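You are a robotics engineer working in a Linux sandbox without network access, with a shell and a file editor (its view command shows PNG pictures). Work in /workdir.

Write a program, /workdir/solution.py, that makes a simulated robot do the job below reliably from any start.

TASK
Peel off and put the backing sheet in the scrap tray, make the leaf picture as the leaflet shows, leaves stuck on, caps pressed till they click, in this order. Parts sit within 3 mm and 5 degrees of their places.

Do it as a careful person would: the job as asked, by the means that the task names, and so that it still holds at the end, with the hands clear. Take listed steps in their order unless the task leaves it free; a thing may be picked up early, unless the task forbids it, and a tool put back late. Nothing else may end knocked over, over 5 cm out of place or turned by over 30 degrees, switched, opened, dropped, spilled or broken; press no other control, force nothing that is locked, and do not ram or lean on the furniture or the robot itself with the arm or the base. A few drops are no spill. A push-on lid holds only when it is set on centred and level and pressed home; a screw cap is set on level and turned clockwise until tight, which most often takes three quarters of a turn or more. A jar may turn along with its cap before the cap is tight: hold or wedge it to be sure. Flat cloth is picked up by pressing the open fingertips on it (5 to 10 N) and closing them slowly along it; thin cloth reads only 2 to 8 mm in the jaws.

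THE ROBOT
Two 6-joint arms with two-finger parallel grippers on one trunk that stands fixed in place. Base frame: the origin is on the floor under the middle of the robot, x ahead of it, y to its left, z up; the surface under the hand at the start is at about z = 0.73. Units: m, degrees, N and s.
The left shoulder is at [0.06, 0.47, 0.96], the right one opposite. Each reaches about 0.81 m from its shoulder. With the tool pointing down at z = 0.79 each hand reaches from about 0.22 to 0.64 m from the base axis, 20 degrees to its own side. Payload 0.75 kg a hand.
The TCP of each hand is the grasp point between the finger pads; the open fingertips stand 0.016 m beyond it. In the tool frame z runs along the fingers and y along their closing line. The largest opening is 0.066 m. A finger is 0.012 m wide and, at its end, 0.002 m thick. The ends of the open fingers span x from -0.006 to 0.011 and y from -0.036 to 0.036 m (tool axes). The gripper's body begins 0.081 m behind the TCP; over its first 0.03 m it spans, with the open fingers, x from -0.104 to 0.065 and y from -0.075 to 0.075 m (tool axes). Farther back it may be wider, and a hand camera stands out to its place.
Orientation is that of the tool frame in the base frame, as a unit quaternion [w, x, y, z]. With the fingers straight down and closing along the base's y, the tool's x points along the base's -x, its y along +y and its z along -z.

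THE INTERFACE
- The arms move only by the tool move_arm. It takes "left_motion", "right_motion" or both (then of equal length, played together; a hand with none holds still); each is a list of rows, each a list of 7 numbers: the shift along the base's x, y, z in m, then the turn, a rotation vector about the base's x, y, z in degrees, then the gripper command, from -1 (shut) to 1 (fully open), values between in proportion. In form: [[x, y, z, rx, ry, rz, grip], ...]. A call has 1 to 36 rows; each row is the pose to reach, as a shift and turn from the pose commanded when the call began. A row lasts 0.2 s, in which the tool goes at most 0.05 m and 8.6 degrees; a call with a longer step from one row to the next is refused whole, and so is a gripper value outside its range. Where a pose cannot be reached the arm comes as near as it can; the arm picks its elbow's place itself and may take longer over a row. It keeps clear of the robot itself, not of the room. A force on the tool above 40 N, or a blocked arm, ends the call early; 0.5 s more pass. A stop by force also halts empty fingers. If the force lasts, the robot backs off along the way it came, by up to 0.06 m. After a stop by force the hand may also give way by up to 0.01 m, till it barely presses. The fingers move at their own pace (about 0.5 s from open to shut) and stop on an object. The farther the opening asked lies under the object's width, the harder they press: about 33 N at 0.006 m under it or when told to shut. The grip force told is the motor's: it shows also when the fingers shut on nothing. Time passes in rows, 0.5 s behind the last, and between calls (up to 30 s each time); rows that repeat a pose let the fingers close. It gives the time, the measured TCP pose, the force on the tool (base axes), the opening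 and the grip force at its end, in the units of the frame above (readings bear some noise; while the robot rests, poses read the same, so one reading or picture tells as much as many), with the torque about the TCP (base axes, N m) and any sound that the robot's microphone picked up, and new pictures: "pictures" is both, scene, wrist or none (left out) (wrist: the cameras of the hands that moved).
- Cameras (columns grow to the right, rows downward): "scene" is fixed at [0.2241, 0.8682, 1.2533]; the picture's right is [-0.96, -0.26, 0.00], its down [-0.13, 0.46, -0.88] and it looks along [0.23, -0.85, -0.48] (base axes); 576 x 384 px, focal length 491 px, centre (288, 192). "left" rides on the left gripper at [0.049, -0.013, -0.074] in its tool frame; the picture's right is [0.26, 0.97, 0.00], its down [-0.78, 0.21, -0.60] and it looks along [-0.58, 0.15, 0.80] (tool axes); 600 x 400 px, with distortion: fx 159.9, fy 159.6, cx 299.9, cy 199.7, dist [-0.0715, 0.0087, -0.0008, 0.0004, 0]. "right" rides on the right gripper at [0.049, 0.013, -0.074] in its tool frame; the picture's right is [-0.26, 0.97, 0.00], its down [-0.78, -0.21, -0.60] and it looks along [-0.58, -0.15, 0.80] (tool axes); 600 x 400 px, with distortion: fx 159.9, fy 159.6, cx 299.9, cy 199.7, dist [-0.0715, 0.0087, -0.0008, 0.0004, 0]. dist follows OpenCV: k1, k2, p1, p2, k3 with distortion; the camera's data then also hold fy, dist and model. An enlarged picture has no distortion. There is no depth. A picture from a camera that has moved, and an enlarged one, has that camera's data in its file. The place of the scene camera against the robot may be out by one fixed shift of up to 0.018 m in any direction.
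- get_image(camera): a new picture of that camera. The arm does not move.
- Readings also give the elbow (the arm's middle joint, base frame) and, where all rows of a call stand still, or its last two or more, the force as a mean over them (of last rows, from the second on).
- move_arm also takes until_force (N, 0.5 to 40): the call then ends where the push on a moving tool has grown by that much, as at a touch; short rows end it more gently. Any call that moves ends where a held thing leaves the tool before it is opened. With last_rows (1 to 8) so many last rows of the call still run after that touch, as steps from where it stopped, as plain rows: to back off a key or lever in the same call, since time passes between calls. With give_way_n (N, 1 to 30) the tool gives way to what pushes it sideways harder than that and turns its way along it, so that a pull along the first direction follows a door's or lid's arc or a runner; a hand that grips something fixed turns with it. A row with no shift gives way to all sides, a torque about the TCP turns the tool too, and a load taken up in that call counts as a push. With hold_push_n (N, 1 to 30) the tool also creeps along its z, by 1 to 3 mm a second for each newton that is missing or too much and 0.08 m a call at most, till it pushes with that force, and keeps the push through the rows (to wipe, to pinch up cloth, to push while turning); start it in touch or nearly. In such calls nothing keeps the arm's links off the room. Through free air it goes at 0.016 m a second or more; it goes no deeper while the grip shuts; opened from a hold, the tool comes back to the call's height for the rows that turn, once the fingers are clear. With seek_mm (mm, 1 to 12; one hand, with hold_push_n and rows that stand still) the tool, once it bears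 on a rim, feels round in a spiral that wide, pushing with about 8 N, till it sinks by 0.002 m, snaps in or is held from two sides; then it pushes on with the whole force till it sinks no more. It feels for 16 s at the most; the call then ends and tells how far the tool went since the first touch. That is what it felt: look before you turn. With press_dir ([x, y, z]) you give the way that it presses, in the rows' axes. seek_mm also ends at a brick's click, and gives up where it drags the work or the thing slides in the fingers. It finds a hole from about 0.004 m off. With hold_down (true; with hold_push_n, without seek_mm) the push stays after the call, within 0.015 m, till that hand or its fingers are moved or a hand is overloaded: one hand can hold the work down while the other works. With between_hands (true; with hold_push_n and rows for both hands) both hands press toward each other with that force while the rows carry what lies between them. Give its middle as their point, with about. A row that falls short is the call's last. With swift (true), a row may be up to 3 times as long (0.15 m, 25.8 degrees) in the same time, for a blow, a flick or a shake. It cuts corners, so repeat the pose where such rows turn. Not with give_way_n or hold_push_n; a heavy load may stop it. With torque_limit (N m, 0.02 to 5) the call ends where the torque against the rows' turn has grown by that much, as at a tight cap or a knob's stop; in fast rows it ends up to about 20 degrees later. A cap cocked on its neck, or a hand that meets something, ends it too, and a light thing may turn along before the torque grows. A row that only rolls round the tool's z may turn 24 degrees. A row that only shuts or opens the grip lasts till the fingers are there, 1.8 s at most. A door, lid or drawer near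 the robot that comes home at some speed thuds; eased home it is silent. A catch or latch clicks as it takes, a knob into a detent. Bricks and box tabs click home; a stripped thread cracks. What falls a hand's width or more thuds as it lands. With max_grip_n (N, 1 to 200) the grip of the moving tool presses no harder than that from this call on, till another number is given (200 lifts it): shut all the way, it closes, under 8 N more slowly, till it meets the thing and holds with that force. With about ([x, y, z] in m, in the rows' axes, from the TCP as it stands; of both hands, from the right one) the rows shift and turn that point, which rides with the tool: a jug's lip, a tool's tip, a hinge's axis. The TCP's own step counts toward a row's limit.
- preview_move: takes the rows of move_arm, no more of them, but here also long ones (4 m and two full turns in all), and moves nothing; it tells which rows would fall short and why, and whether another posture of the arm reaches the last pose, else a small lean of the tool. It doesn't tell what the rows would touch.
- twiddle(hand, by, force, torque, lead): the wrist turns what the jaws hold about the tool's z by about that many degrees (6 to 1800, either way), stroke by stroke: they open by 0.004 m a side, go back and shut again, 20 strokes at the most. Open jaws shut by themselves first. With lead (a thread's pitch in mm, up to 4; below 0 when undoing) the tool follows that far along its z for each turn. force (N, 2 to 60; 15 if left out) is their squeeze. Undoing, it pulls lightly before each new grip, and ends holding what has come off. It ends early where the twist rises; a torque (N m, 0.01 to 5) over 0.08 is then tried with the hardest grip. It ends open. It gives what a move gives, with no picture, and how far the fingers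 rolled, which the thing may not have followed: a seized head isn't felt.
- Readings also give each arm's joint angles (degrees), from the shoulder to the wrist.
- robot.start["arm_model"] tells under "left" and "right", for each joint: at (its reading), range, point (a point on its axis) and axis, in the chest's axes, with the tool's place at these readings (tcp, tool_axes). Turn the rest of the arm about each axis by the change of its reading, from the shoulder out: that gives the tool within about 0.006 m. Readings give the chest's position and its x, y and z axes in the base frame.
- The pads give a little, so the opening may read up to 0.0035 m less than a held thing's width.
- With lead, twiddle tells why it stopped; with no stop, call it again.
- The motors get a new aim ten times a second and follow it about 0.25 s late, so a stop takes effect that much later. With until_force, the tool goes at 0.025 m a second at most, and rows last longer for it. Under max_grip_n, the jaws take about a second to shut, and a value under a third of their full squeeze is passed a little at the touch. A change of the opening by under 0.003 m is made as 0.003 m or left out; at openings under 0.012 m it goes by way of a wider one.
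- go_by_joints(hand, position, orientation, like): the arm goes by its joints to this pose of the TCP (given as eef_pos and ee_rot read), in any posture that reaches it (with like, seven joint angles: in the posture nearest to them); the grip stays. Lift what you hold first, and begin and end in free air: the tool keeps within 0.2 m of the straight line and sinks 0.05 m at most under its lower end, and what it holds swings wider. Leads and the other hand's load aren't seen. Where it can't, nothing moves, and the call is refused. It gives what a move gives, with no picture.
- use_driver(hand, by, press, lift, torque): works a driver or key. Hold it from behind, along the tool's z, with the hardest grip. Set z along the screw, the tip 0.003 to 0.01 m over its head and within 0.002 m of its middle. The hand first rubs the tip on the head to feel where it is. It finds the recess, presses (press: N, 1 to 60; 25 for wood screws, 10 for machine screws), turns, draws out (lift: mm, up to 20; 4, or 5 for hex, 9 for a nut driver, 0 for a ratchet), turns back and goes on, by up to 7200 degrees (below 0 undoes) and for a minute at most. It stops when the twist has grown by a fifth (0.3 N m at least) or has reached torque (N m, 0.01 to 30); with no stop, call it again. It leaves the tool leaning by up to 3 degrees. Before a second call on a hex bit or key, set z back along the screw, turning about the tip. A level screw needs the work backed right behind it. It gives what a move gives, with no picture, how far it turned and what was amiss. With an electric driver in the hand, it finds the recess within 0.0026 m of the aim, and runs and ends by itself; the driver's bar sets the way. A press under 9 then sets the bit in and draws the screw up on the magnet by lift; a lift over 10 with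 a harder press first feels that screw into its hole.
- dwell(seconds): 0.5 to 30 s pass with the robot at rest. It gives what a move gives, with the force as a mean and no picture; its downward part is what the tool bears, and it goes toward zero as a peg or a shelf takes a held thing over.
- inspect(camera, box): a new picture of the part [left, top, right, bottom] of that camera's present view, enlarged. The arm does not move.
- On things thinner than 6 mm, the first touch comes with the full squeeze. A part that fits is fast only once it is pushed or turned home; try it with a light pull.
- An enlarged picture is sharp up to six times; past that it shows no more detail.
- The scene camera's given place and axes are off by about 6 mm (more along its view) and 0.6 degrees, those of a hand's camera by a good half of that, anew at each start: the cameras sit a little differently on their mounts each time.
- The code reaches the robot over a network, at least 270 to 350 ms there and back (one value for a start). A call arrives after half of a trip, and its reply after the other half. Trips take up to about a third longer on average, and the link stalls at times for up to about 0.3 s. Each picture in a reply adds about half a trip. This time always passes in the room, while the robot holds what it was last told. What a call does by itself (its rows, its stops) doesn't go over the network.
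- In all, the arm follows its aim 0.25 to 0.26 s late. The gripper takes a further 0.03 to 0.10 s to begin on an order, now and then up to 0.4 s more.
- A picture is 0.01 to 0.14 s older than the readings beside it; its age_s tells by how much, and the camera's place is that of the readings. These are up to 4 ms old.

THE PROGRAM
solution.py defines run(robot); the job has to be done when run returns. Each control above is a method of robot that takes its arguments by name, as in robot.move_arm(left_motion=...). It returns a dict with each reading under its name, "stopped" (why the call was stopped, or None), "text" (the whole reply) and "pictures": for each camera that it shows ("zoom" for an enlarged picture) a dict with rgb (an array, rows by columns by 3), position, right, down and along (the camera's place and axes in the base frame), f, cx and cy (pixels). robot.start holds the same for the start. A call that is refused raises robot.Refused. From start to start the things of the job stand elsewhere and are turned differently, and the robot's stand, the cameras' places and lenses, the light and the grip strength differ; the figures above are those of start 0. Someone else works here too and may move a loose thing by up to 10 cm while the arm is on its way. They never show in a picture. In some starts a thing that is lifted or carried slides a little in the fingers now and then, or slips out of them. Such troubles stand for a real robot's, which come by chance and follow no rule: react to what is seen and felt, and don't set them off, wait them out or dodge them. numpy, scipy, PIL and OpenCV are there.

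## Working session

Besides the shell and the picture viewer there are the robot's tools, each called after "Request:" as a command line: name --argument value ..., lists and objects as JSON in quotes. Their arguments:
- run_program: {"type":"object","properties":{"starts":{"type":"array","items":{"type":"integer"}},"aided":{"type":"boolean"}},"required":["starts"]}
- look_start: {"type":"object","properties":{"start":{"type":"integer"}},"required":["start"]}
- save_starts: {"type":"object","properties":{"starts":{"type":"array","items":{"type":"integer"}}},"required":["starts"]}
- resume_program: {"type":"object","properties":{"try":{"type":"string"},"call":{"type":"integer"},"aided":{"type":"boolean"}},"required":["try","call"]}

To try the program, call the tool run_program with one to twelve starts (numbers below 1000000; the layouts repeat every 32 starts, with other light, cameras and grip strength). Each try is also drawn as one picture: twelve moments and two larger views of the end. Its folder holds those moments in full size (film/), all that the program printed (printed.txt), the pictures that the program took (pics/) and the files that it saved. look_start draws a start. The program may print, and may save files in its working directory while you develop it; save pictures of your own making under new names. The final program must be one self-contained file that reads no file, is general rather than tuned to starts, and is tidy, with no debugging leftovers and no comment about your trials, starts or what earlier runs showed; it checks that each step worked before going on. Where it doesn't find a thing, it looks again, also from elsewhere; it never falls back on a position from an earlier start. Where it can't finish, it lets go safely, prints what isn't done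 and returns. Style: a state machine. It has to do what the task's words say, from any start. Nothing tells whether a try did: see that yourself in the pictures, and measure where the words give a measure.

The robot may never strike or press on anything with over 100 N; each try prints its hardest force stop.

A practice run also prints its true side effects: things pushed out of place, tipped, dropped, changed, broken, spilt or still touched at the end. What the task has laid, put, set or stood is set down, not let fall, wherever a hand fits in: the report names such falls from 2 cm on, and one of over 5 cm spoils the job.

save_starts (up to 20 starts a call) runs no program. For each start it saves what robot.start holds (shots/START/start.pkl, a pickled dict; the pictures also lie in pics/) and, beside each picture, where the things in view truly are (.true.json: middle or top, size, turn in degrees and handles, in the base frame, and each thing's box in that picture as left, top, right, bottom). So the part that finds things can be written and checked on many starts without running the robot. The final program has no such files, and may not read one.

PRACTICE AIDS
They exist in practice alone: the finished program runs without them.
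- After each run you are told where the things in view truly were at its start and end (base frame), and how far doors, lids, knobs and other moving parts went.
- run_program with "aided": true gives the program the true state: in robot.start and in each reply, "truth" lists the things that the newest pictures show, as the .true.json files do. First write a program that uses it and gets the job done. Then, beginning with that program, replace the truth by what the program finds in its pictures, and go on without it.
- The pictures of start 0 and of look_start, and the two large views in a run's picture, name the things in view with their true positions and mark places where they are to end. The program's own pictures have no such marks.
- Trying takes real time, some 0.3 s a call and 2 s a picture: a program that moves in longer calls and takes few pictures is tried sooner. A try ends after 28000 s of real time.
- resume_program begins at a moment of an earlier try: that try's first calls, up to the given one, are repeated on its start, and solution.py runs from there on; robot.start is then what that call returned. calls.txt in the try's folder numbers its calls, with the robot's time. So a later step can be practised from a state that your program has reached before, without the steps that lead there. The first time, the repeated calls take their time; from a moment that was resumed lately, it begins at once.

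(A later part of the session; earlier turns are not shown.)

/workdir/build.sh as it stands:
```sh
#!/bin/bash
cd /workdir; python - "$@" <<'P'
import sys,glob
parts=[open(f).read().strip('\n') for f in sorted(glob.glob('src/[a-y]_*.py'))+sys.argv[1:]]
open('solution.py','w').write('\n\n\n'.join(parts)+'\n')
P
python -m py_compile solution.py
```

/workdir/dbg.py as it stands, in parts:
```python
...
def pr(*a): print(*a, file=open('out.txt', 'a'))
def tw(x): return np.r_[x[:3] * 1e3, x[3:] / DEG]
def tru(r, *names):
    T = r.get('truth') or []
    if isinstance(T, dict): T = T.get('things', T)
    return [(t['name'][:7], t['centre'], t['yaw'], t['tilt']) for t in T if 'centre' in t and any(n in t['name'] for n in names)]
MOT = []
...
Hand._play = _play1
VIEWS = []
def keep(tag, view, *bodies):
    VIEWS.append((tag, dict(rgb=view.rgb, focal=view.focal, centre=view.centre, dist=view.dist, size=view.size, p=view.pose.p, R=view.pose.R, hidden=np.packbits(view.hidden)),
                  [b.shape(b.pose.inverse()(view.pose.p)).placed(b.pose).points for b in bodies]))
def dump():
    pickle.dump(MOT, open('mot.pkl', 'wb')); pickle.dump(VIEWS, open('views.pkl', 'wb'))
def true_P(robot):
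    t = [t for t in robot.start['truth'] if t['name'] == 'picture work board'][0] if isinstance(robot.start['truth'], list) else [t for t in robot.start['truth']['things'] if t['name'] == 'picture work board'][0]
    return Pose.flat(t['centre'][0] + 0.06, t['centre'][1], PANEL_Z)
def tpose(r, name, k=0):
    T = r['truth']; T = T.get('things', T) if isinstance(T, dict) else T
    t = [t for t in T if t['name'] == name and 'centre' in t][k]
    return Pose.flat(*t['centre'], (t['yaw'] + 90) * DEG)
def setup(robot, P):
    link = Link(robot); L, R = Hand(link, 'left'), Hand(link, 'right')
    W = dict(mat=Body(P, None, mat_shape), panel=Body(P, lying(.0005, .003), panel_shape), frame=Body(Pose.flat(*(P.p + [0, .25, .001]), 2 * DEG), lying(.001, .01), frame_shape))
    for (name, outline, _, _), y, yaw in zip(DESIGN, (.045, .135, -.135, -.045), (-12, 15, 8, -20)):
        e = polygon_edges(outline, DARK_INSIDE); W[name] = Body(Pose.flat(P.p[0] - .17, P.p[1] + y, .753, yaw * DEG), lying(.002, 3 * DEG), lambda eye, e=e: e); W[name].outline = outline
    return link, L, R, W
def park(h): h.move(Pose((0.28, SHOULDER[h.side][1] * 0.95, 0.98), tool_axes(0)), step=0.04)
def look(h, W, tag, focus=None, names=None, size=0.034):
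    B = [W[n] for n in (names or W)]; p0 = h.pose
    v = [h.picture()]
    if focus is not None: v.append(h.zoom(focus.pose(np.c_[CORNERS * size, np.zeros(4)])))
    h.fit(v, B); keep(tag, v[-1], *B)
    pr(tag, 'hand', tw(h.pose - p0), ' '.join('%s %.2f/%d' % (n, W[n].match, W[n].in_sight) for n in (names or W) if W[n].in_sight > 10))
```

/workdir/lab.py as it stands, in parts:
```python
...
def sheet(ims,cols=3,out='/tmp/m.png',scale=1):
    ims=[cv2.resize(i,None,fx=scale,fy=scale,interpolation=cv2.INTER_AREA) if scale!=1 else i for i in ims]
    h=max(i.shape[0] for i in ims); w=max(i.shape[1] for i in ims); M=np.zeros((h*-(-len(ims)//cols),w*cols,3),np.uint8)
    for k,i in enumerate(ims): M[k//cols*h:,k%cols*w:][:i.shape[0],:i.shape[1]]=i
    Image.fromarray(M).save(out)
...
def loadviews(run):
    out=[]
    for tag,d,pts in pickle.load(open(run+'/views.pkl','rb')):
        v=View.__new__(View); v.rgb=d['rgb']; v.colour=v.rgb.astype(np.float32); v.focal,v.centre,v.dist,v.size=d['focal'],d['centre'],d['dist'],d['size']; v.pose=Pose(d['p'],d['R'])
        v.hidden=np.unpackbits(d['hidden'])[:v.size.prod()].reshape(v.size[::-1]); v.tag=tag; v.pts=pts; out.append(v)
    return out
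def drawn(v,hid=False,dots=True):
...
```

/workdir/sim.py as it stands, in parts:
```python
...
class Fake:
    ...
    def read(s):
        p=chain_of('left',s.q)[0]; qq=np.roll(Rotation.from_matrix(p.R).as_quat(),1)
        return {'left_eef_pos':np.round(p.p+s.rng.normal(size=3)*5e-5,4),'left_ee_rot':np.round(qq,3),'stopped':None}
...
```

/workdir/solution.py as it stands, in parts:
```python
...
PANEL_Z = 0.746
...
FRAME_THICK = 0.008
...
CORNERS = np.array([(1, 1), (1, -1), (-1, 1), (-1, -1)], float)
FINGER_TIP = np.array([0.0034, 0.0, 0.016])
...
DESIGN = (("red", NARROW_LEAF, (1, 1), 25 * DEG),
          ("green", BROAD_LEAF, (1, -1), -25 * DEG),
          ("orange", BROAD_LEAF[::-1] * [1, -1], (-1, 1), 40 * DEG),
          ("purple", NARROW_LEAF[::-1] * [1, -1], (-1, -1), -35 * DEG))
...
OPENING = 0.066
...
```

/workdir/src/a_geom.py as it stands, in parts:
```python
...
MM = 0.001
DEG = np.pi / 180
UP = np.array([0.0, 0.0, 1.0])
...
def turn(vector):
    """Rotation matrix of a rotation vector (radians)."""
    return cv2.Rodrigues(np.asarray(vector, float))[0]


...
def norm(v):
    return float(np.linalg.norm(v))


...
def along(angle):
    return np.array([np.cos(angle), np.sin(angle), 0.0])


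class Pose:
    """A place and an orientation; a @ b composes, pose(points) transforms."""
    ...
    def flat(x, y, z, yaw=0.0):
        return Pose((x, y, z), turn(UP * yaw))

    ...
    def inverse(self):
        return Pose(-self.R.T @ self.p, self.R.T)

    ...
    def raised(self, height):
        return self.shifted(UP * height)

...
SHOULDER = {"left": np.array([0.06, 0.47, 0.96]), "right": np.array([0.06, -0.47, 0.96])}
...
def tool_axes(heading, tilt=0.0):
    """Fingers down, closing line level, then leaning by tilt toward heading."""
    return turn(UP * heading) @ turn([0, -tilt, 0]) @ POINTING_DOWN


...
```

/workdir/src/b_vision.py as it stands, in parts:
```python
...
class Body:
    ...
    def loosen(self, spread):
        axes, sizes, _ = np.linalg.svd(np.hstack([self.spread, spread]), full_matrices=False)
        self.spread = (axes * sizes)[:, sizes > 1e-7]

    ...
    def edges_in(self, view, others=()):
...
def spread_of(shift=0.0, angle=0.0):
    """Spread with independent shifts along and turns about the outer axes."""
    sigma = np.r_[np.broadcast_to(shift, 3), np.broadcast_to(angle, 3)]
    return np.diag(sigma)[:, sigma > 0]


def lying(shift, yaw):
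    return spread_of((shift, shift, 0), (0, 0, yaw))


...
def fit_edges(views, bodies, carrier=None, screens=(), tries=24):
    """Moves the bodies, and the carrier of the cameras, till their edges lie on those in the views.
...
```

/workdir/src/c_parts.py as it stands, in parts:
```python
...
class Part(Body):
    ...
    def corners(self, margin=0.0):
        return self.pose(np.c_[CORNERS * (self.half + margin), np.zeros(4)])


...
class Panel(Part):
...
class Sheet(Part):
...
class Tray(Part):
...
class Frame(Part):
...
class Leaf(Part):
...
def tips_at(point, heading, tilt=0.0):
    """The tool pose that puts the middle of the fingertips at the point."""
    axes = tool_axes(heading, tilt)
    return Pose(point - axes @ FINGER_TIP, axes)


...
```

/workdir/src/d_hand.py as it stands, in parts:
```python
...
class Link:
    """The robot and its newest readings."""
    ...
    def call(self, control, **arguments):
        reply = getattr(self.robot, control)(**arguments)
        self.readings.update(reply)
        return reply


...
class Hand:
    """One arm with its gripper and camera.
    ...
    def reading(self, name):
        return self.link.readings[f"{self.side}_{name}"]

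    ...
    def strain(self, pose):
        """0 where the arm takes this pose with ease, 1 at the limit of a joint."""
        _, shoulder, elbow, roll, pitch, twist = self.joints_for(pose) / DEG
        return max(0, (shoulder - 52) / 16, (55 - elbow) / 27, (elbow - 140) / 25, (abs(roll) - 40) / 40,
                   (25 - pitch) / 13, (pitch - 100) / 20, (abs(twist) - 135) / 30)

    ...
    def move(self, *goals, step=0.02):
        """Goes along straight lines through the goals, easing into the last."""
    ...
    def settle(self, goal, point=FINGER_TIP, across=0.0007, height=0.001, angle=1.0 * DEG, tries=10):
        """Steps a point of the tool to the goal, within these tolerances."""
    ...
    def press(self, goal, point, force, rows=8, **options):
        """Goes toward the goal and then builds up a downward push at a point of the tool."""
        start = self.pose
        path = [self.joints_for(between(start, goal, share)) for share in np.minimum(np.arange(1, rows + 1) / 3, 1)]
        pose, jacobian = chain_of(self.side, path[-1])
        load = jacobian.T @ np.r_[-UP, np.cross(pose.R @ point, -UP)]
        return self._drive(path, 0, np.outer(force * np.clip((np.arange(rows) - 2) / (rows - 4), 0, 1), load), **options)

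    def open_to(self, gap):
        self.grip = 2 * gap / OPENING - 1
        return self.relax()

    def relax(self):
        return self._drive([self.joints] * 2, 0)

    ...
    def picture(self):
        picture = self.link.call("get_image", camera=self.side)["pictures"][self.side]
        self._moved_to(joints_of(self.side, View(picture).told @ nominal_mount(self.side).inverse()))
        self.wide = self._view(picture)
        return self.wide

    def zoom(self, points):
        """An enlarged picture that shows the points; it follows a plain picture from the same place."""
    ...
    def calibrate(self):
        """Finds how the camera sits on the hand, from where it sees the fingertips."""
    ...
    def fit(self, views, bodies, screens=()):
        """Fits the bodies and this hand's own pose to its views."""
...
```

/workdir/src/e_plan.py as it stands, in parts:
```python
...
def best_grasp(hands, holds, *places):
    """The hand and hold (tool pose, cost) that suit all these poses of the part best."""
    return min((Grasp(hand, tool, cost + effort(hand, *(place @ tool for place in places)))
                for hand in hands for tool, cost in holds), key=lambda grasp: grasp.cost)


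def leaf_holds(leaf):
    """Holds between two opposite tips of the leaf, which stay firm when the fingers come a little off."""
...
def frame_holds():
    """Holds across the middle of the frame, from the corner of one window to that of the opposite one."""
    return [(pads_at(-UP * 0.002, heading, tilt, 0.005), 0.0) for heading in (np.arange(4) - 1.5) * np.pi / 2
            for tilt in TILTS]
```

```bash
cd /workdir; cat > src/f_scene.py <<'E'
# ---------------------------------------------------------------- what lies where

FOUND = 0.45


class Scene:
    """The parts of the job. Those in loose lie in the open at a known place; they are checked in every picture."""

    def __init__(self):
        self.mat, self.panel, self.sheet, self.tray, self.frame = Mat(), Panel(), Sheet(), Tray(), Frame()
        self.leaves = [Leaf(*row) for row in DESIGN]
        self.loose = []

    def lay(self, part, pose, shift=0.003, yaw=3 * DEG):
        part.pose, part.spread = pose, lying(shift, yaw)
        if part not in self.loose:
            self.loose.append(part)

    def look(self, hand, focus=None):
        """Updates the hand, what it holds and all that it sees; focus holds points to be enlarged."""
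        views = [hand.picture()]
        if focus is not None:
            views.append(hand.zoom(focus))
        held = [hand.held] if hand.held else []
        for part in held:
            part.pose, part.spread = hand.pose @ hand.hold, part.slack
            fit_edges(views, held)
            if part.match > FOUND:
                hand.hold = hand.pose.inverse() @ part.pose
        for part in self.loose:
            part.loosen(lying(0.0003, 0.2 * DEG))
        hand.fit(views, [self.mat, *self.loose], held)
        return views
E
cat > src/g_job.py <<'E'
# ---------------------------------------------------------------- the job

CLEAR_Z = 0.805
ORIGIN = np.zeros(3)


class Setback(Exception):
    """A step didn't work."""


class Job:
    def __init__(self, robot):
        self.link = Link(robot)
        self.hands = self.left, self.right = [Hand(self.link, side) for side in SHOULDER]
        self.scene = Scene()

    def park(self, hand):
        self.travel(hand, Pose((0.28, SHOULDER[hand.side][1] * 0.95, 0.98), tool_axes(0)))

    def travel(self, hand, goal):
        """Goes up, across and down."""
        start = hand.pose
        up, over = (pose.raised(max(CLEAR_Z - pose(FINGER_TIP)[2], 0)) for pose in (start, goal))
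        hand.move(up, over, goal, step=0.03)

    def reach_for(self, part, tool, gap=OPENING):
        """Brings the open fingers round the part."""
        hand, scene = self.hand, self.scene
        hand.open_to(gap)
        self.travel(hand, (part.pose @ tool).raised(0.035))
        for height in (0.012, 0):
            part.loosen(lying(0.002, 2 * DEG))
            scene.look(hand, part.corners(0.004))
            if part.match < FOUND:
                raise Setback(f"the {part.name} isn't where it was")
            hand.move((part.pose @ tool).raised(height + 0.002))
            hand.settle((part.pose @ tool).raised(height), across=0.0012, height=0.001 + height / 5, angle=1.5 * DEG)

    def take(self, part):
        hand = self.hand
        hand.open_to(0)
        hand.held, hand.hold = part, hand.pose.inverse() @ part.pose
        self.scene.loose.remove(part)

    def let_go(self, gap=OPENING):
        hand = self.hand
        hand.relax()
        part, pose = hand.held, hand.pose @ hand.hold
        hand.open_to(gap)
        hand.held = None
        return pose

    def peel(self):
        scene, hand = self.scene, self.right
        self.hand = hand

        def at_tab(base, lean):
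            axes = base.R @ turn(lean * along(-np.pi / 4)) @ tool_axes(-np.pi / 4)
            return Pose(base(TAB_AT + UP * 0.011) - axes @ FINGER_TIP, axes)

        lean = min(np.arange(-10, 46, 2.5) * DEG, key=lambda a: hand.strain(at_tab(scene.panel.pose, a)) + 1.2 * a)
        pr('lean', lean / DEG, hand.strain(at_tab(scene.panel.pose, lean)))
        hand.open_to(0.03)
        self.travel(hand, at_tab(scene.panel.pose, lean).raised(0.035))
        scene.look(hand)
        hand.move(at_tab(scene.panel.pose, lean).raised(0.003))
        hand.settle(at_tab(scene.panel.pose, lean), across=0.0015, height=0.0015, angle=2 * DEG)
        scene.look(hand)
        r = hand.open_to(0)
        pr('shut', hand.gap, tw(hand.pose - at_tab(scene.panel.pose, lean)), hand.reading('contact_force'), tru(hand.link.call('get_image', camera='scene'), 'backing', 'foil'))
        hand.move(hand.pose.raised(0.04))
        pr('lifted', hand.gap, tru(hand.link.call('get_image', camera='scene'), 'backing', 'foil'))
        floor = Pose.flat(*scene.tray.pose.p[:2], TRAY_FLOOR_Z, scene.tray.pose.yaw)
        lean = min(np.arange(-10, 46, 2.5) * DEG, key=lambda a: hand.strain(at_tab(floor, a)) + 1.2 * a)
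        hand.move(at_tab(floor, lean).raised(0.045))
        scene.look(hand)
        pr('over', lean / DEG, hand.gap, tru(hand.link.call('get_image', camera='scene'), 'backing', 'foil'))
        hand.move(at_tab(floor, lean).raised(0.008))
        hand.settle(at_tab(floor, lean).raised(0.005), across=0.002, height=0.002, angle=2 * DEG)
        hand.open_to(0.03)
        hand.move(hand.pose.raised(0.04))
        scene.lay(scene.sheet, floor, 0.005, 3 * DEG)
        scene.panel.loosen(lying(0.003, 2 * DEG))
        scene.look(hand)
        pr('put', tru(hand.link.call('get_image', camera='scene'), 'backing', 'foil'))

    def lay_leaf(self, leaf):
        scene = self.scene
        grasp = best_grasp(self.hands, leaf_holds(leaf), leaf.pose, scene.panel.pose @ leaf.place)
        self.use(grasp.hand)
        hand = self.hand
        self.reach_for(leaf, grasp.tool)
        self.take(leaf)
        leaf.slack = spread_of(0.002, 4 * DEG)
        scene.look(hand, leaf.corners(0.004))
        pr('held', hand.gap, tw(hand.hold.inverse() - grasp.tool), leaf.match)

        def above(height):
            return (scene.panel.pose @ leaf.place @ hand.hold.inverse()).raised(height)

        hand.move(hand.pose.raised(CARRY), above(CARRY))
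        for height in (0.009, 0.003):
            scene.look(hand, (hand.pose @ hand.hold)(np.c_[CORNERS * 0.034, np.zeros(4)]))
            pr('carried', hand.gap, tw(hand.hold.inverse() - grasp.tool), leaf.match)
            if height > 0.005:
                hand.move(above(height + 0.002))
            hand.settle(above(height), hand.hold.p, across=0.0008, height=0.001 + height / 5)
        hand.press(above(0), hand.hold.p, self.leaf_force)
        pr('pressed', tw(hand.pose - above(0)), hand.reading('contact_force'))
        scene.lay(leaf, self.let_go(), 0.002)
        hand.move(hand.pose.raised(0.02))
        leaf.pose = scene.panel.pose @ leaf.place
        scene.look(hand, leaf.corners(0.004))
        pr('PLACED', leaf.name, tw(leaf.pose - scene.panel.pose @ leaf.place), leaf.match)
        return grasp

    def use(self, hand):
        if hand is not self.hand:
            self.park(self.hand)
        self.hand = hand

    def lay_frame(self):
        scene, frame = self.scene, self.scene.frame
        grasp = best_grasp(self.hands, frame_holds(), frame.pose, scene.panel.pose.raised(FRAME_THICK))
        self.use(grasp.hand)
        hand = self.hand
        self.reach_for(frame, grasp.tool, 0.045)
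        self.take(frame)
        frame.slack = spread_of(0.002, 2 * DEG)
        scene.look(hand)
        pr('held', hand.gap, tw(hand.hold.inverse() - grasp.tool), frame.match)

        def above(height):
            return (scene.panel.pose.raised(FRAME_THICK) @ hand.hold.inverse()).raised(height)

        hand.move(hand.pose.raised(0.01))
        scene.look(hand)
        pr('lifted', hand.gap, tw(hand.hold.inverse() - grasp.tool), frame.match)
        hand.move(hand.pose.raised(0.028), above(0.03))
        for height in (0.021, 0.018):
            scene.look(hand)
            pr('carried', hand.gap, tw(hand.hold.inverse() - grasp.tool), frame.match)
            ok = hand.settle(above(height), hand.hold.p, across=0.0006, height=0.0015, angle=0.5 * DEG)
            pr('settled', ok, tw(hand.pose @ hand.hold - scene.panel.pose.raised(FRAME_THICK)))
        for height in (0.011, 0.005, 0):
            hand.press(above(height), hand.hold.p, 4)
            pr('down', height, tw(hand.pose @ hand.hold - scene.panel.pose.raised(FRAME_THICK)), hand.reading('contact_force'))
        self.let_go(0.04)
        hand.move(hand.pose.raised(0.03))
        scene.loose = [p for p in scene.loose if p in (scene.tray, scene.sheet)]
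        scene.lay(frame, scene.panel.pose.raised(FRAME_THICK))
        frame.spread = spread_of(0.003, 2 * DEG)
        scene.look(hand)
        pr('FRAME', tw(frame.pose - scene.panel.pose.raised(FRAME_THICK)), frame.match)
E
python - <<'E'
s=open('/workdir/dbg.py').read()
a=s.index("VIEWS = []")
s=s[:a]+'''VIEWS = []
def keep(tag, view, *bodies):
    VIEWS.append((tag, dict(rgb=view.rgb, focal=view.focal, centre=view.centre, dist=view.dist, size=view.size, p=view.pose.p, R=view.pose.R, hidden=np.packbits(view.hidden)),
                  [b.edges_in(view, bodies).points for b in bodies]))
def dump():
    pickle.dump(MOT, open('mot.pkl', 'wb')); pickle.dump(VIEWS, open('views.pkl', 'wb'))
_look0 = Scene.look
def _look1(self, hand, *a, **k):
    p0 = hand.pose; views = _look0(self, hand, *a, **k); B = [self.mat, *self.loose] + ([hand.held] if hand.held else [])
    for v in views: keep(len(VIEWS), v, *B)
    pr('      look', len(VIEWS) - 1, hand.side[0], tw(hand.pose - p0), ' '.join('%s %.2f/%d' % (b.name[:5], b.match, b.in_sight) for b in B if b.in_sight > 10))
    return views
Scene.look = _look1
def things(r):
    T = r['truth']; return T.get('things', T) if isinstance(T, dict) else T
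def aided_job(robot):
    job = Job(robot); S = job.scene
    t = [t for t in things(robot.start) if t['name'] == 'picture work board'][0]
    P = Pose.flat(t['centre'][0] + 0.06, t['centre'][1], PANEL_Z)
    S.mat.pose = Pose.flat(*P.p[:2], S.mat.rest_z); S.lay(S.panel, P, .001, .01); S.lay(S.frame, Pose.flat(*(P.p + [0, .25, .001]), 2 * DEG), .001, .01)
    S.lay(S.tray, Pose.flat(P.p[0], P.p[1] - .245, TRAY_RIM_Z), .001, .01)
    for leaf, y, yaw in zip(S.leaves, (.045, .135, -.135, -.045), (-12, 15, 8, -20)): S.lay(leaf, Pose.flat(P.p[0] - .17, P.p[1] + y, .753, yaw * DEG), .001, .02)
    job.park(job.right)
    for h, dy in ((job.left, .08), (job.right, -.12)):
        at = P.p + [-.13, dy, .12]; job.travel(h, tips_at(at, 0, 10 * DEG)); S.look(h); pr('calib', h.calibrate()); S.look(h)
        if h is job.left: job.park(h)
    job.hand = job.right
    return job
'''
open('/workdir/dbg.py','w').write(s)
E
cat > exp.py <<'E'
def run(robot):
    try:
        job = aided_job(robot); job.peel()
        for leaf, f in zip(job.scene.leaves, (3, 6, 6, 6)):
            job.leaf_force = f; job.lay_leaf(leaf)
        job.lay_frame()
        job.park(job.hand)
    finally: dump()
E
./build.sh dbg.py exp.py
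```

```text
(no output)
```

Request:
run_program --starts '[1]' --aided true

```text
start 1: the program ran to its end; ended at 352 s after 248 calls; force stops 0; side effects: none; picture: runs/021_start1/film.png
truly, at the start (base frame, m): backing sheet middle [0.51, 0.022, 0.761], turned -90.0 degrees; scrap tray top [0.51, -0.223, 0.743], turned -90.0 degrees; inked leaf middle [0.34, 0.067, 0.75], turned -102.0 degrees; inked leaf middle [0.34, 0.157, 0.75], turned -75.0 degrees; inked leaf middle [0.34, -0.113, 0.75], turned -82.0 degrees; inked leaf middle [0.34, -0.023, 0.75], turned -110.0 degrees; window frame middle [0.51, 0.272, 0.743], turned -88.0 degrees; corner cap middle [0.296, 0.395, 0.736], turned 39.0 degrees; corner cap middle [0.282, 0.346, 0.745], turned 40.0 degrees; corner cap middle [0.282, -0.037, 0.745], turned -29.0 degrees; corner cap middle [0.386, -0.296, 0.745], turned 148.0 degrees; picture work board middle [0.45, 0.022, 0.738], turned -90.0 degrees; foil panel middle [0.51, 0.022, 0.751], turned -90.0 degrees; scrap tray middle [0.51, -0.223, 0.749], turned -90.0 degrees
truly, at the end (base frame, m): backing sheet middle [0.511, -0.225, 0.758], turned -90.0 degrees; scrap tray top [0.51, -0.223, 0.743], turned -90.0 degrees; inked leaf middle [0.545, 0.065, 0.749], turned -65.0 degrees; inked leaf middle [0.547, -0.018, 0.749], turned -115.0 degrees; inked leaf middle [0.461, 0.016, 0.749], turned 39.0 degrees; inked leaf middle [0.46, -0.02, 0.753], turned -122.0 degrees; window frame middle [0.505, 0.022, 0.756], turned -90.0 degrees; corner cap middle [0.296, 0.395, 0.736], turned 39.0 degrees; corner cap middle [0.282, 0.346, 0.745], turned 40.0 degrees; corner cap middle [0.282, -0.037, 0.745], turned -29.0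 degrees; corner cap middle [0.386, -0.296, 0.745], turned 148.0 degrees; leaf pane middle [0.446, 0.508, 0.739], turned 0.0 degrees; leaf pane middle [0.551, 0.497, 0.739], turned 144.0 degrees; leaf pane middle [0.545, 0.574, 0.739], turned 38.0 degrees; scrap tray middle [0.51, -0.223, 0.749], turned -90.0 degrees
```

```bash
cd /workdir; cat $(ls -d runs/* | tail -1)/out.txt | cut -c1-230
```

```text
      look 0 l [ 3.68  6.88 -2.2   0.74  1.27 -1.24] mat 0.82/147 panel 0.96/170 frame 0.85/239 scrap 0.65/35 red l 0.42/99 green 0.22/109 orang 0.51/42 purpl 0.49/81
calib True
      look 1 l [-1.69 -0.86  0.96 -0.08  0.16  0.04] mat 0.78/148 panel 0.90/170 frame 0.82/235 scrap 0.62/33 red l 0.41/99 green 0.22/109 orang 0.50/42 purpl 0.46/81
      look 2 r [ 1.64  4.93 -0.14 -1.86 -4.17  1.43] mat 0.85/140 panel 0.96/160 frame 0.81/50 scrap 0.51/133 red l 0.54/55 green 0.61/17 orang 0.63/109 purpl 0.34/92
calib True
      look 3 r [-0.9   2.35  0.96  0.15 -0.01  0.1 ] mat 0.83/134 panel 0.95/168 frame 0.84/53 scrap 0.43/132 red l 0.48/54 green 0.72/17 orang 0.54/109 purpl 0.33/92
lean 10.0 0.048298824199944246
      look 4 r [-1.17  1.96  0.84  0.08  0.16  0.19] mat 0.89/94 panel 0.88/114 scrap 0.56/72 orang 0.65/95 purpl 0.45/78
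      look 5 r [-0.18  0.23  0.1   0.07  0.03 -0.08] mat 0.93/62 panel 0.88/94 scrap 0.56/71 orang 0.58/86 purpl 0.54/48
shut 0.0 [ 0.06  0.27 -1.04  0.44 -0.21 -0.26] [-0.2, 0.7, 0.0] [('backing', [0.504, 0.016, 0.788], -89.0, 20), ('foil pa', [0.508, 0.02, 0.751], -90.0, 0)]
lifted 0.0 [('backing', [0.505, 0.017, 0.828], -88.0, 21), ('foil pa', [0.508, 0.02, 0.751], -90.0, 0)]
      look 6 r [-3.52 -1.43 -0.25 -0.19  0.47 -0.13] scrap 0.57/47
over -10.0 0.0 [('backing', [0.511, -0.222, 0.812], -91.0, 1), ('foil pa', [0.508, 0.02, 0.751], -90.0, 0)]
      look 7 r [-1.05  0.06  1.33  0.02  0.05 -0.1 ] scrap 0.88/46 backi 0.68/62
put [('backing', [0.511, -0.225, 0.758], -90.0, 0), ('foil pa', [0.508, 0.02, 0.751], -90.0, 0)]
      look 9 l [-2.01 -0.63  1.62 -0.05  0.3  -0.43] mat 0.80/78 panel 0.75/119 scrap 0.42/90 red l 0.73/186 green 0.77/39 orang 0.49/82 purpl 0.55/78 backi 0.52/76
      look 11 l [-0.53 -0.02 -0.17 -0.05  0.1  -0.03] mat 0.79/68 panel 0.73/102 scrap 0.52/94 red l 0.76/174 green 0.69/39 orang 0.51/81 purpl 0.46/77 backi 0.46/80
      look 13 l [-0.44  0.03  0.08  0.08  0.05 -0.03] mat 0.83/57 panel 0.74/82 scrap 0.59/84 green 0.68/41 orang 0.50/87 purpl 0.43/76 backi 0.42/70 red l 0.74/155
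held 0.0551 [-0.23  0.45 -0.06 -0.35 -0.28  0.12] 0.7382014980425338
      look 15 l [-0.42 -1.95 -0.65 -0.17  0.26 -0.06] mat 0.87/105 panel 0.89/151 scrap 0.10/25 red l 0.77/155
carried 0.0551 [-0.32  0.62 -0.01 -0.38 -0.26  0.18] 0.7704212102614085
      look 17 l [ 0.64  0.01  0.08 -0.14 -0.16 -0.03] mat 0.93/95 panel 0.88/131 scrap 0.15/15 red l 0.79/154
carried 0.0551 [-0.52  0.52  0.05 -0.25 -0.63  0.53] 0.793411269495225
pressed [ 0.67  0.62 -0.32 -0.24 -0.14  0.28] [5.5, -3.1, 8.8]
      look 19 l [-0.65 -0.26 -0.02 -0.12  0.02 -0.07] mat 0.91/93 panel 0.89/151 frame 0.94/14 scrap 0.14/39 red l 0.66/174
PLACED red leaf [-0.32  0.8   0.    0.    0.    0.81] 0.6644865171621693
      look 21 r [-1.35  1.55  0.93  0.48  0.11  0.05] mat 0.88/67 panel 0.78/109 frame 0.68/211 green 0.71/192 red l 0.26/82
      look 23 r [ 0.33  0.64  0.15  0.12  0.1  -0.1 ] mat 0.84/59 panel 0.75/83 frame 0.66/203 green 0.72/188 red l 0.34/81
      look 25 r [-0.48  0.27  0.31  0.07 -0.01  0.  ] mat 0.86/43 panel 0.66/54 frame 0.65/214 red l 0.32/52 green 0.75/143
held 0.0516 [ 0.4   0.62 -0.05  0.05 -0.07  0.29] 0.7546238241685302
      look 27 r [ 2.12 -1.33  0.26 -0.11 -0.31 -0.4 ] mat 0.74/29 panel 0.79/110 frame 0.75/87 scrap 0.79/51 backi 0.35/28 red l 0.61/103 green 0.60/143
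carried 0.0516 [ 0.51  0.64 -0.14 -0.06  0.08  0.24] 0.6014305178016559
      look 29 r [-0.4  -0.   -0.3  -0.06  0.01 -0.01] mat 0.87/30 panel 0.77/81 frame 0.83/29 scrap 0.75/46 backi 0.03/27 red l 0.62/55 green 0.71/142
carried 0.0516 [ 0.64  0.92 -0.17  0.32 -0.12  0.5 ] 0.7125451084262765
pressed [ 1.98  0.06  0.56  0.24 -0.56 -0.02] [6.6, 7.0, 8.2]
      look 31 r [-0.35 -0.19 -0.19 -0.05  0.1  -0.08] mat 0.92/33 panel 0.70/142 frame 0.76/69 scrap 0.72/48 backi 0.00/26 red l 0.73/104 green 0.74/190
PLACED green leaf [2.66 0.6  0.   0.   0.   0.04] 0.7442335574427803
      look 33 l [-0.45  1.16 -0.39  0.23 -0.46 -0.56] mat 0.60/47 panel 0.46/71 scrap 0.59/120 orang 0.72/196 purpl 0.74/71 backi 0.44/118 red l 0.12/77
      look 35 l [-0.67 -0.44  0.01  0.04 -0.03 -0.13] mat 0.59/37 panel 0.49/50 scrap 0.71/120 orang 0.70/196 purpl 0.64/60 backi 0.33/117 red l 0.17/66
      look 37 l [-0.36 -0.24  0.48  0.03 -0.01 -0.13] mat 0.49/25 panel 0.65/35 scrap 0.74/112 purpl 0.62/57 backi 0.34/104 red l 0.27/53 orang 0.68/162
held 0.0543 [-0.07  0.02 -0.72 -0.05 -0.58 -1.14] 0.6780221274083994
   REPLY 192.1 ['stopped in row 17 (left hand): the held thing left the tool; the commanded pose is now the measured one'] stopped in row 17 (left hand): the held thing left the tool; the commanded pose is now the measured one
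      look 39 l [ 0.37 -0.27  0.13 -0.12  0.05  0.32] mat 0.90/80 panel 0.93/157 frame 0.77/199 scrap 0.51/63 backi 0.39/81 orang 0.04/95
carried 0.0 [-0.07  0.02 -0.72 -0.05 -0.58 -1.14] 0.04223677570413298
      look 41 l [-0.37  0.1  -0.12 -0.02  0.09  0.1 ] mat 0.96/83 panel 0.87/123 frame 0.72/155 scrap 0.47/57 backi 0.47/69 orang 0.07/95
carried 0.0 [-0.07  0.02 -0.72 -0.05 -0.58 -1.14] 0.07370666023463641
pressed [-0.4   0.05 -0.33 -0.07 -0.06 -0.41] [3.3, -5.9, 11.0]
      look 43 l [-0.43  0.57 -0.18  0.17  0.14  0.14] mat 0.95/88 panel 0.61/180 frame 0.73/146 red l 0.58/84 green 0.56/46 orang 0.23/196
PLACED orange leaf [-2.77  0.55  0.    0.    0.    0.44] 0.23496963367688367
      look 45 r [-1.18  1.39  0.36  0.14  0.18 -0.06] mat 0.77/109 panel 0.64/148 frame 0.73/207 scrap 0.63/41 purpl 0.74/188 backi 0.38/48 red l 0.44/78 green 0.61/35 orang 0.00/83
      look 47 r [ 0.65  0.39 -0.31 -0.13 -0.18 -0.13] mat 0.73/109 panel 0.67/145 frame 0.73/179 scrap 0.61/34 purpl 0.80/190 backi 0.32/41 red l 0.52/78 green 0.59/35 orang 0.00/82
      look 49 r [-0.39  0.08 -0.25  0.09  0.1  -0.04] mat 0.92/46 panel 0.75/137 frame 0.68/138 scrap 0.65/27 backi 0.26/31 red l 0.52/76 green 0.39/26 orang 0.00/85 purpl 0.82/154
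held 0.0569 [-0.15 -0.19 -1.24  0.44 -0.61  0.05] 0.8181341178180496
      look 51 r [-0.76 -0.29 -0.34  0.08 -0.19  0.12] mat 0.93/111 panel 0.84/182 scrap 0.42/49 backi 0.58/62 red l 0.65/60 green 0.72/114 orang 0.03/52 purpl 0.67/154
carried 0.0569 [-0.21 -0.13 -1.42  0.72 -1.01 -0.26] 0.6734278828193375
      look 53 r [-0.23  0.41 -0.02  0.19 -0.13  0.03] mat 0.89/91 panel 0.70/173 scrap 0.51/39 backi 0.84/46 red l 0.69/52 green 0.74/98 orang 0.00/40 purpl 0.64/154
carried 0.0569 [-0.11 -0.09 -1.5   0.67 -0.94 -0.11] 0.638836068323259
pressed [ 1.93  1.83  6.09  0.28 -0.34  0.03] [-0.7, -0.5, 22.4]
      look 55 r [-0.5   0.32  0.31  0.05 -0.03 -0.08] mat 0.88/103 panel 0.82/185 scrap 0.54/39 backi 0.79/57 red l 0.67/64 green 0.77/85 orang 0.00/32 purpl 0.28/189
PLACED purple leaf [-1.82 -0.41  0.    0.    0.    0.31] 0.27725267474604914
      look 57 l [-2.22 -2.07  0.04 -0.21  0.08  0.02] mat 0.83/45 frame 0.79/545
      look 59 l [-0.61 -0.18 -0.08 -0.   -0.02  0.04] mat 0.81/38 frame 0.75/493
      look 60 l [-0.5  -0.31  0.24 -0.09 -0.05 -0.04] mat 0.98/22 frame 0.75/192
held 0.0291 [-0.15  0.11  0.12 -0.37 -0.16 -0.06] 0.752506046655332
      look 61 l [-0.72  0.08 -0.19 -0.11  0.07 -0.03] mat 0.98/19 frame 0.74/192
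lifted 0.0287 [ 0.22 -0.29  0.55  1.67  1.92 -0.05] 0.7411901787746098
      look 62 l [1.02 2.78 1.48 0.19 0.09 0.13] mat 0.88/27 panel 0.86/45 red l 0.70/45 green 0.73/26 orang 0.33/60 purpl 0.24/70 frame 0.57/193
carried 0.0281 [ 0.63 -0.9   1.36  4.94  3.98  0.09] 0.5660149661309908
settled False [-0.96 -0.11 19.16  0.33  0.27 -0.01]
      look 63 l [-0.95  1.7   0.06  0.19  0.13  0.22] mat 0.70/19 panel 0.59/38 red l 0.69/40 green 0.85/35 orang 0.38/71 purpl 0.25/48 frame 0.58/195
carried 0.0277 [ 0.94 -1.68  1.52  7.94  6.73 -0.09] 0.5784287227519055
settled False [-1.42  2.18 13.96 -1.27 -1.29  0.18]
down 0.011 [-5.46  6.45  7.74 -0.45 -0.51 -0.11] [15.4, -16.2, 6.4]
down 0.005 [-5.2   6.21  7.5  -0.64 -0.68 -0.1 ] [12.6, -11.7, 12.2]
down 0 [-4.01  5.12  7.74 -1.02 -1.02  0.01] [11.9, -11.8, 13.1]
      look 64 l [ 0.45 -1.66 -1.57 -0.38 -0.13 -0.24] mat 0.98/26 frame 0.51/261
FRAME [-2.64  2.66  3.1   0.42  2.32 -0.04] 0.5064942684414602
```

```bash
cd /workdir; python - <<'E'
from lab import *
V=loadviews('runs/021_start1')
sheet([drawn(V[i],dots=True) for i in (19,31,37,39,60,62,63,64,55)],3)
E
```

```text
(no output)
```

View /tmp/m.png

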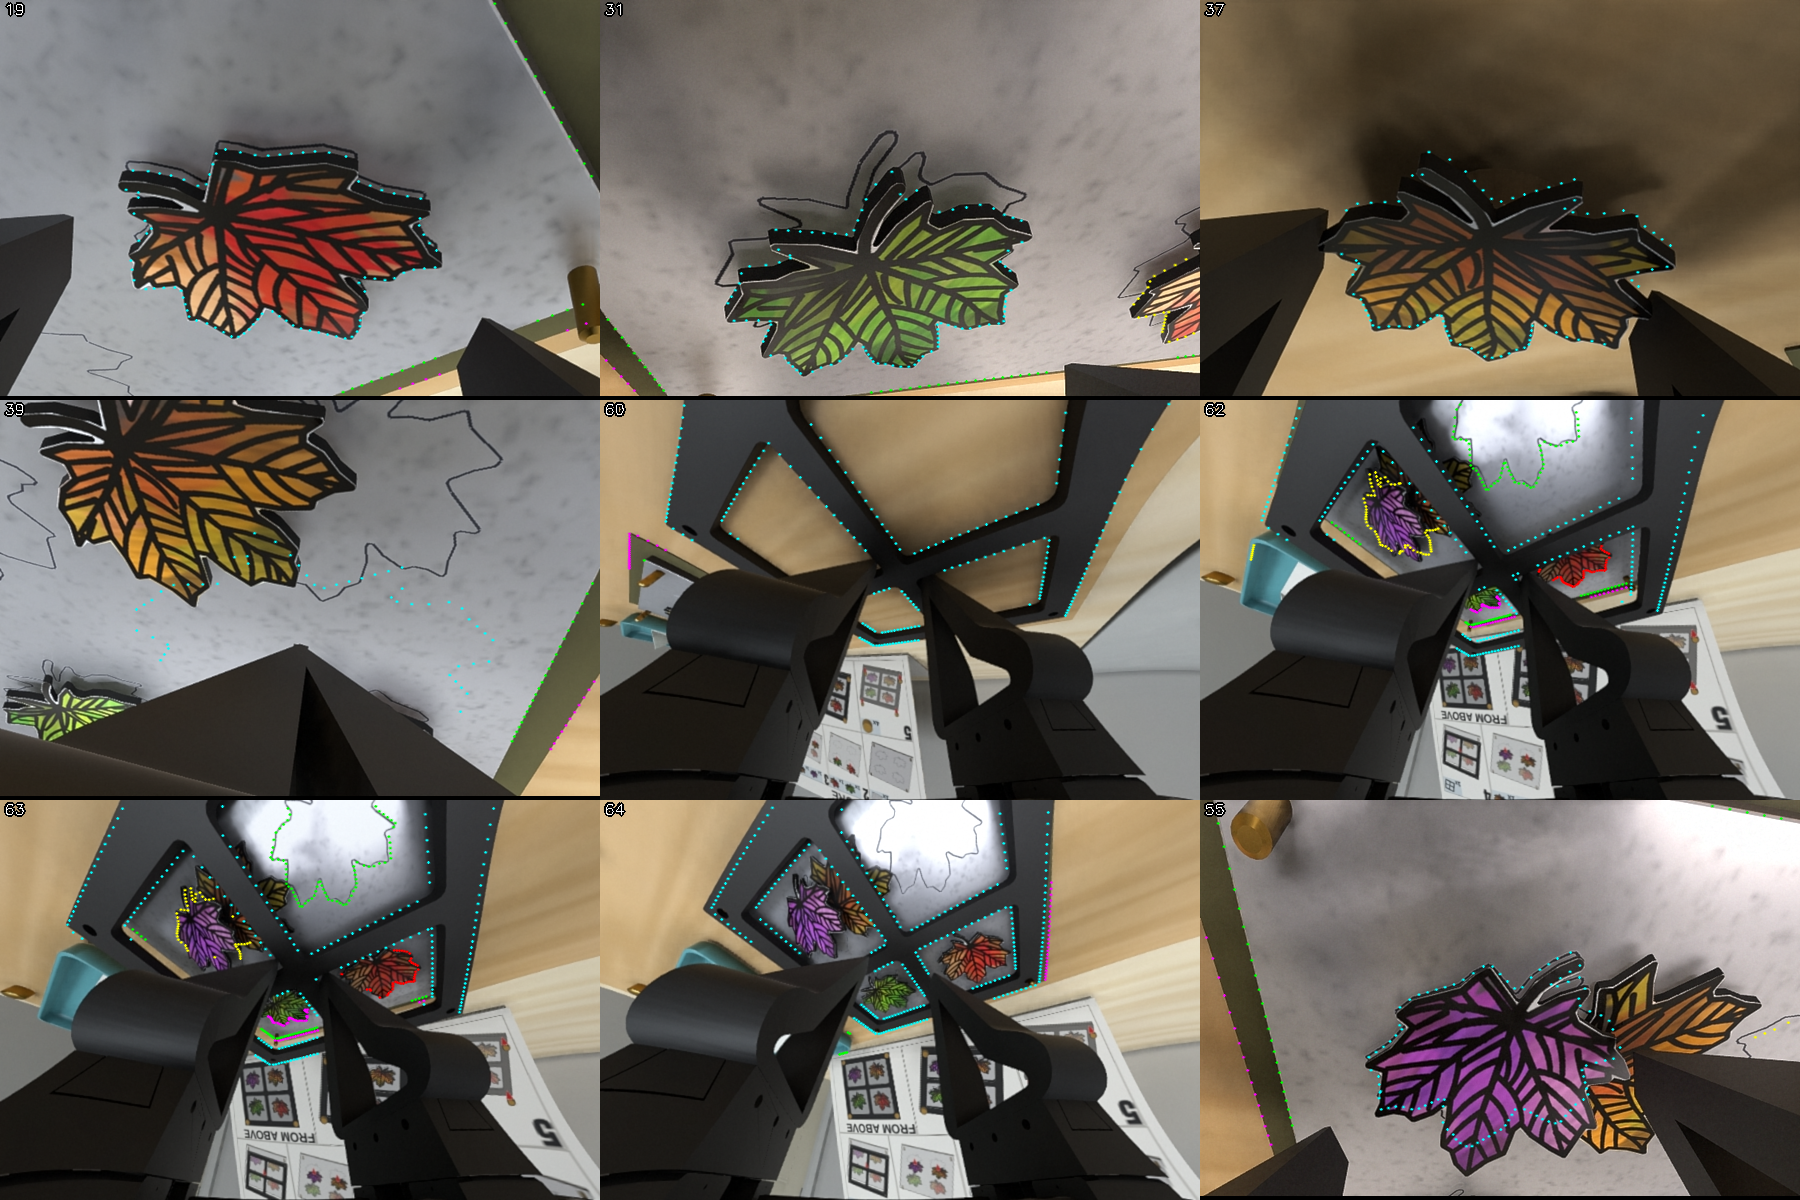

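```bash
cd /workdir; grep -n "" runs/021_start1/calls.txt | sed -n '130,142p' | cut -c1-200
cat >> dbg.py <<'E'
def resumed_job(robot, P, side):
    job = Job(robot); S = job.scene; P = Pose.flat(*P, PANEL_Z)
    S.mat.pose = Pose.flat(*P.p[:2], S.mat.rest_z); S.lay(S.panel, P, .004, .02)
    job.hand = h = job.left if side == 'left' else job.right
    h.open_to(OPENING); job.travel(h, tips_at(P.p + [-.13, .08 if side == 'left' else -.12, .12], 0, 10 * DEG)); S.look(h); pr('calib', h.calibrate()); S.look(h)
    return job
def now(job, *names): return tru(job.link.call('get_image', camera='scene'), *names)
E
cat > exp.py <<'E'
def run(robot):
    try:
        job = resumed_job(robot, (.51, .022), 'left'); S = job.scene; h = job.hand
        pr(now(job, 'inked', 'foil'))
        for leaf, near in ((S.leaves[2], (.465, .015)), (S.leaves[0], (.55, .06))):
            t = min(now(job, 'inked'), key=lambda t: norm(np.subtract(t[1][:2], near)))
            S.lay(leaf, Pose.flat(*t[1][:2], .752, (t[2] + 90) * DEG))
            g = best_grasp([h], leaf_holds(leaf), leaf.pose); job.reach_for(leaf, g.tool); job.take(leaf); leaf.slack = spread_of(.002, 4 * DEG); p0 = h.pose
            pr('gap', h.gap)
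            for z in (2, 4, 7, 11, 16):
                h.move(p0.raised(z * MM)); pr(z, tw(h.pose - p0), h.reading('contact_force'), h.gap, now(job, 'inked', 'foil'))
            h.move(p0.raised(.001)); job.let_go(); h.move(p0.raised(.03)); pr(now(job, 'inked', 'foil'))
    finally: dump()
E
./build.sh dbg.py exp.py
```

```text
130:130 193.0 s inspect
131:131 195.2 s move_arm
132:132 196.2 s move_arm
133:133 197.2 s move_arm
134:134 198.3 s move_arm
135:135 199.4 s move_arm
136:136 200.4 s move_arm
137:137 201.5 s move_arm
138:138 202.6 s move_arm
139:139 203.6 s move_arm
140:140 204.7 s move_arm
141:141 205.1 s get_image
142:142 205.5 s inspect
```

Request:
resume_program --try "021_start1" --call 130 --aided true

```text
start 1: the program ran to its end; ended at 274 s after 68 calls; force stops 0; side effects: none; picture: runs/022_start1/film.png
truly, at the start (base frame, m): backing sheet middle [0.51, 0.022, 0.761], turned -90.0 degrees; scrap tray top [0.51, -0.223, 0.743], turned -90.0 degrees; inked leaf middle [0.34, 0.067, 0.75], turned -102.0 degrees; inked leaf middle [0.34, 0.157, 0.75], turned -75.0 degrees; inked leaf middle [0.34, -0.113, 0.75], turned -82.0 degrees; inked leaf middle [0.34, -0.023, 0.75], turned -110.0 degrees; window frame middle [0.51, 0.272, 0.743], turned -88.0 degrees; corner cap middle [0.296, 0.395, 0.736], turned 39.0 degrees; corner cap middle [0.282, 0.346, 0.745], turned 40.0 degrees; corner cap middle [0.282, -0.037, 0.745], turned -29.0 degrees; corner cap middle [0.386, -0.296, 0.745], turned 148.0 degrees; picture work board middle [0.45, 0.022, 0.738], turned -90.0 degrees; foil panel middle [0.51, 0.022, 0.751], turned -90.0 degrees; scrap tray middle [0.51, -0.223, 0.749], turned -90.0 degrees
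truly, at the end (base frame, m): backing sheet middle [0.511, -0.225, 0.758], turned -90.0 degrees; inked leaf middle [0.548, 0.059, 0.749], turned -65.0 degrees; inked leaf middle [0.551, -0.021, 0.749], turned -115.0 degrees; inked leaf middle [0.46, 0.037, 0.749], turned -6.0 degrees; inked leaf middle [0.34, -0.023, 0.75], turned -110.0 degrees; window frame middle [0.51, 0.272, 0.743], turned -88.0 degrees; corner cap middle [0.296, 0.395, 0.736], turned 39.0 degrees; corner cap middle [0.282, 0.346, 0.745], turned 40.0 degrees; corner cap middle [0.282, -0.037, 0.745], turned -29.0 degrees; corner cap middle [0.386, -0.296, 0.745], turned 148.0 degrees; foil panel middle [0.508, 0.02, 0.751], turned -90.0 degrees; picture work board middle [0.45, 0.022, 0.738], turned -90.0 degrees; leaf picture leaflet middle [0.759, -0.03, 0.863], turned -96.0 degrees; scrap tray middle [0.51, -0.223, 0.749], turned -90.0 degrees; leaf pane middle [0.551, 0.497, 0.739], turned 144.0 degrees
```

```bash
cd /workdir; cat $(ls -d runs/* | tail -1)/out.txt | grep -v ' look ' | sed 's/inked l/L/g' | cut -c1-330
```

```text
calib True
[('L', [0.548, 0.062, 0.749], -65.0, 0), ('L', [0.55, -0.021, 0.749], -115.0, 0), ('L', [0.46, 0.039, 0.749], -6.0, 0), ('L', [0.34, -0.023, 0.75], -110.0, 0), ('foil pa', [0.508, 0.02, 0.751], -90.0, 0)]
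gap 0.0502
2 [-0.51  0.49  0.32  0.12  0.19 -0.02] [1.7, -2.3, -4.9] 0.0502 [('L', [0.548, 0.062, 0.749], -65.0, 0), ('L', [0.55, -0.021, 0.749], -115.0, 0), ('L', [0.459, 0.038, 0.75], -6.0, 1), ('L', [0.34, -0.023, 0.75], -110.0, 0), ('foil pa', [0.508, 0.02, 0.751], -90.0, 0)]
4 [ 0.4   0.23  3.38  0.1  -0.06 -0.  ] [10.3, -11.1, -6.5] 0.0502 [('L', [0.548, 0.062, 0.749], -65.0, 0), ('L', [0.55, -0.021, 0.749], -115.0, 0), ('L', [0.46, 0.038, 0.754], -6.0, 0), ('L', [0.34, -0.023, 0.75], -110.0, 0), ('foil pa', [0.508, 0.02, 0.751], -90.0, 0)]
7 [ 0.83 -1.15  7.24 -0.24 -0.39  0.05] [12.9, -13.2, -6.8] 0.0502 [('L', [0.548, 0.062, 0.749], -65.0, 0), ('L', [0.55, -0.021, 0.749], -115.0, 0), ('L', [0.461, 0.037, 0.757], -6.0, 1), ('L', [0.34, -0.023, 0.75], -110.0, 0), ('foil pa', [0.508, 0.02, 0.751], -90.0, 0)]
11 [-0.92  0.02 10.38  0.06  0.11  0.06] [2.8, -3.8, -6.9] 0.0502 [('L', [0.548, 0.062, 0.749], -65.0, 0), ('L', [0.55, -0.021, 0.749], -115.0, 0), ('L', [0.459, 0.038, 0.761], -6.0, 1), ('L', [0.34, -0.023, 0.75], -110.0, 0), ('foil pa', [0.508, 0.02, 0.751], -90.0, 0)]
16 [-0.86 -0.19 15.01  0.18  0.3  -0.07] [1.2, -1.4, -7.8] 0.0502 [('L', [0.548, 0.062, 0.749], -65.0, 0), ('L', [0.55, -0.021, 0.749], -115.0, 0), ('L', [0.459, 0.037, 0.766], -6.0, 1), ('L', [0.34, -0.023, 0.75], -110.0, 0), ('foil pa', [0.508, 0.02, 0.751], -90.0, 0)]
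[('L', [0.548, 0.062, 0.749], -65.0, 0), ('L', [0.55, -0.021, 0.749], -115.0, 0), ('L', [0.46, 0.037, 0.749], -6.0, 0), ('L', [0.34, -0.023, 0.75], -110.0, 0), ('foil pa', [0.508, 0.02, 0.751], -90.0, 0)]
gap 0.0563
2 [ 0.48  0.6   0.4   0.19 -0.02  0.17] [9.0, -10.2, -6.0] 0.0563 [('L', [0.549, 0.063, 0.751], -64.0, 1), ('L', [0.551, -0.021, 0.749], -115.0, 0), ('L', [0.46, 0.037, 0.749], -6.0, 0), ('L', [0.34, -0.023, 0.75], -110.0, 0), ('foil pa', [0.508, 0.02, 0.751], -90.0, 0)]
4 [ 0.18  0.6   1.5   0.19 -0.02  0.17] [8.2, -8.0, -8.3] 0.0563 [('L', [0.549, 0.063, 0.753], -64.0, 1), ('L', [0.551, -0.021, 0.749], -115.0, 0), ('L', [0.46, 0.037, 0.749], -6.0, 0), ('L', [0.34, -0.023, 0.75], -110.0, 0), ('foil pa', [0.508, 0.02, 0.751], -90.0, 0)]
7 [-0.46 -1.    7.59 -0.05  0.13 -0.29] [7.5, -7.6, -7.0] 0.0563 [('L', [0.548, 0.061, 0.759], -65.0, 0), ('L', [0.551, -0.021, 0.749], -115.0, 0), ('L', [0.46, 0.037, 0.749], -6.0, 0), ('L', [0.34, -0.023, 0.75], -110.0, 0), ('foil pa', [0.508, 0.02, 0.751], -90.0, 0)]
11 [ 0.03 -0.29 10.88  0.07  0.01  0.1 ] [8.4, -8.4, -8.1] 0.0563 [('L', [0.549, 0.062, 0.762], -64.0, 0), ('L', [0.551, -0.021, 0.749], -115.0, 0), ('L', [0.46, 0.037, 0.749], -6.0, 0), ('L', [0.34, -0.023, 0.75], -110.0, 0), ('foil pa', [0.508, 0.02, 0.751], -90.0, 0)]
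16 [ 0.72 -0.02 17.17 -0.14 -0.18  0.3 ] [11.0, -10.9, -7.4] 0.0563 [('L', [0.55, 0.062, 0.768], -64.0, 1), ('L', [0.551, -0.021, 0.749], -115.0, 0), ('L', [0.46, 0.037, 0.749], -6.0, 0), ('L', [0.34, -0.023, 0.75], -110.0, 0), ('foil pa', [0.508, 0.02, 0.751], -90.0, 0)]
[('L', [0.548, 0.059, 0.749], -65.0, 0), ('L', [0.551, -0.021, 0.749], -115.0, 0), ('L', [0.46, 0.037, 0.749], -6.0, 0), ('L', [0.34, -0.023, 0.75], -110.0, 0), ('foil pa', [0.508, 0.02, 0.751], -90.0, 0)]
```

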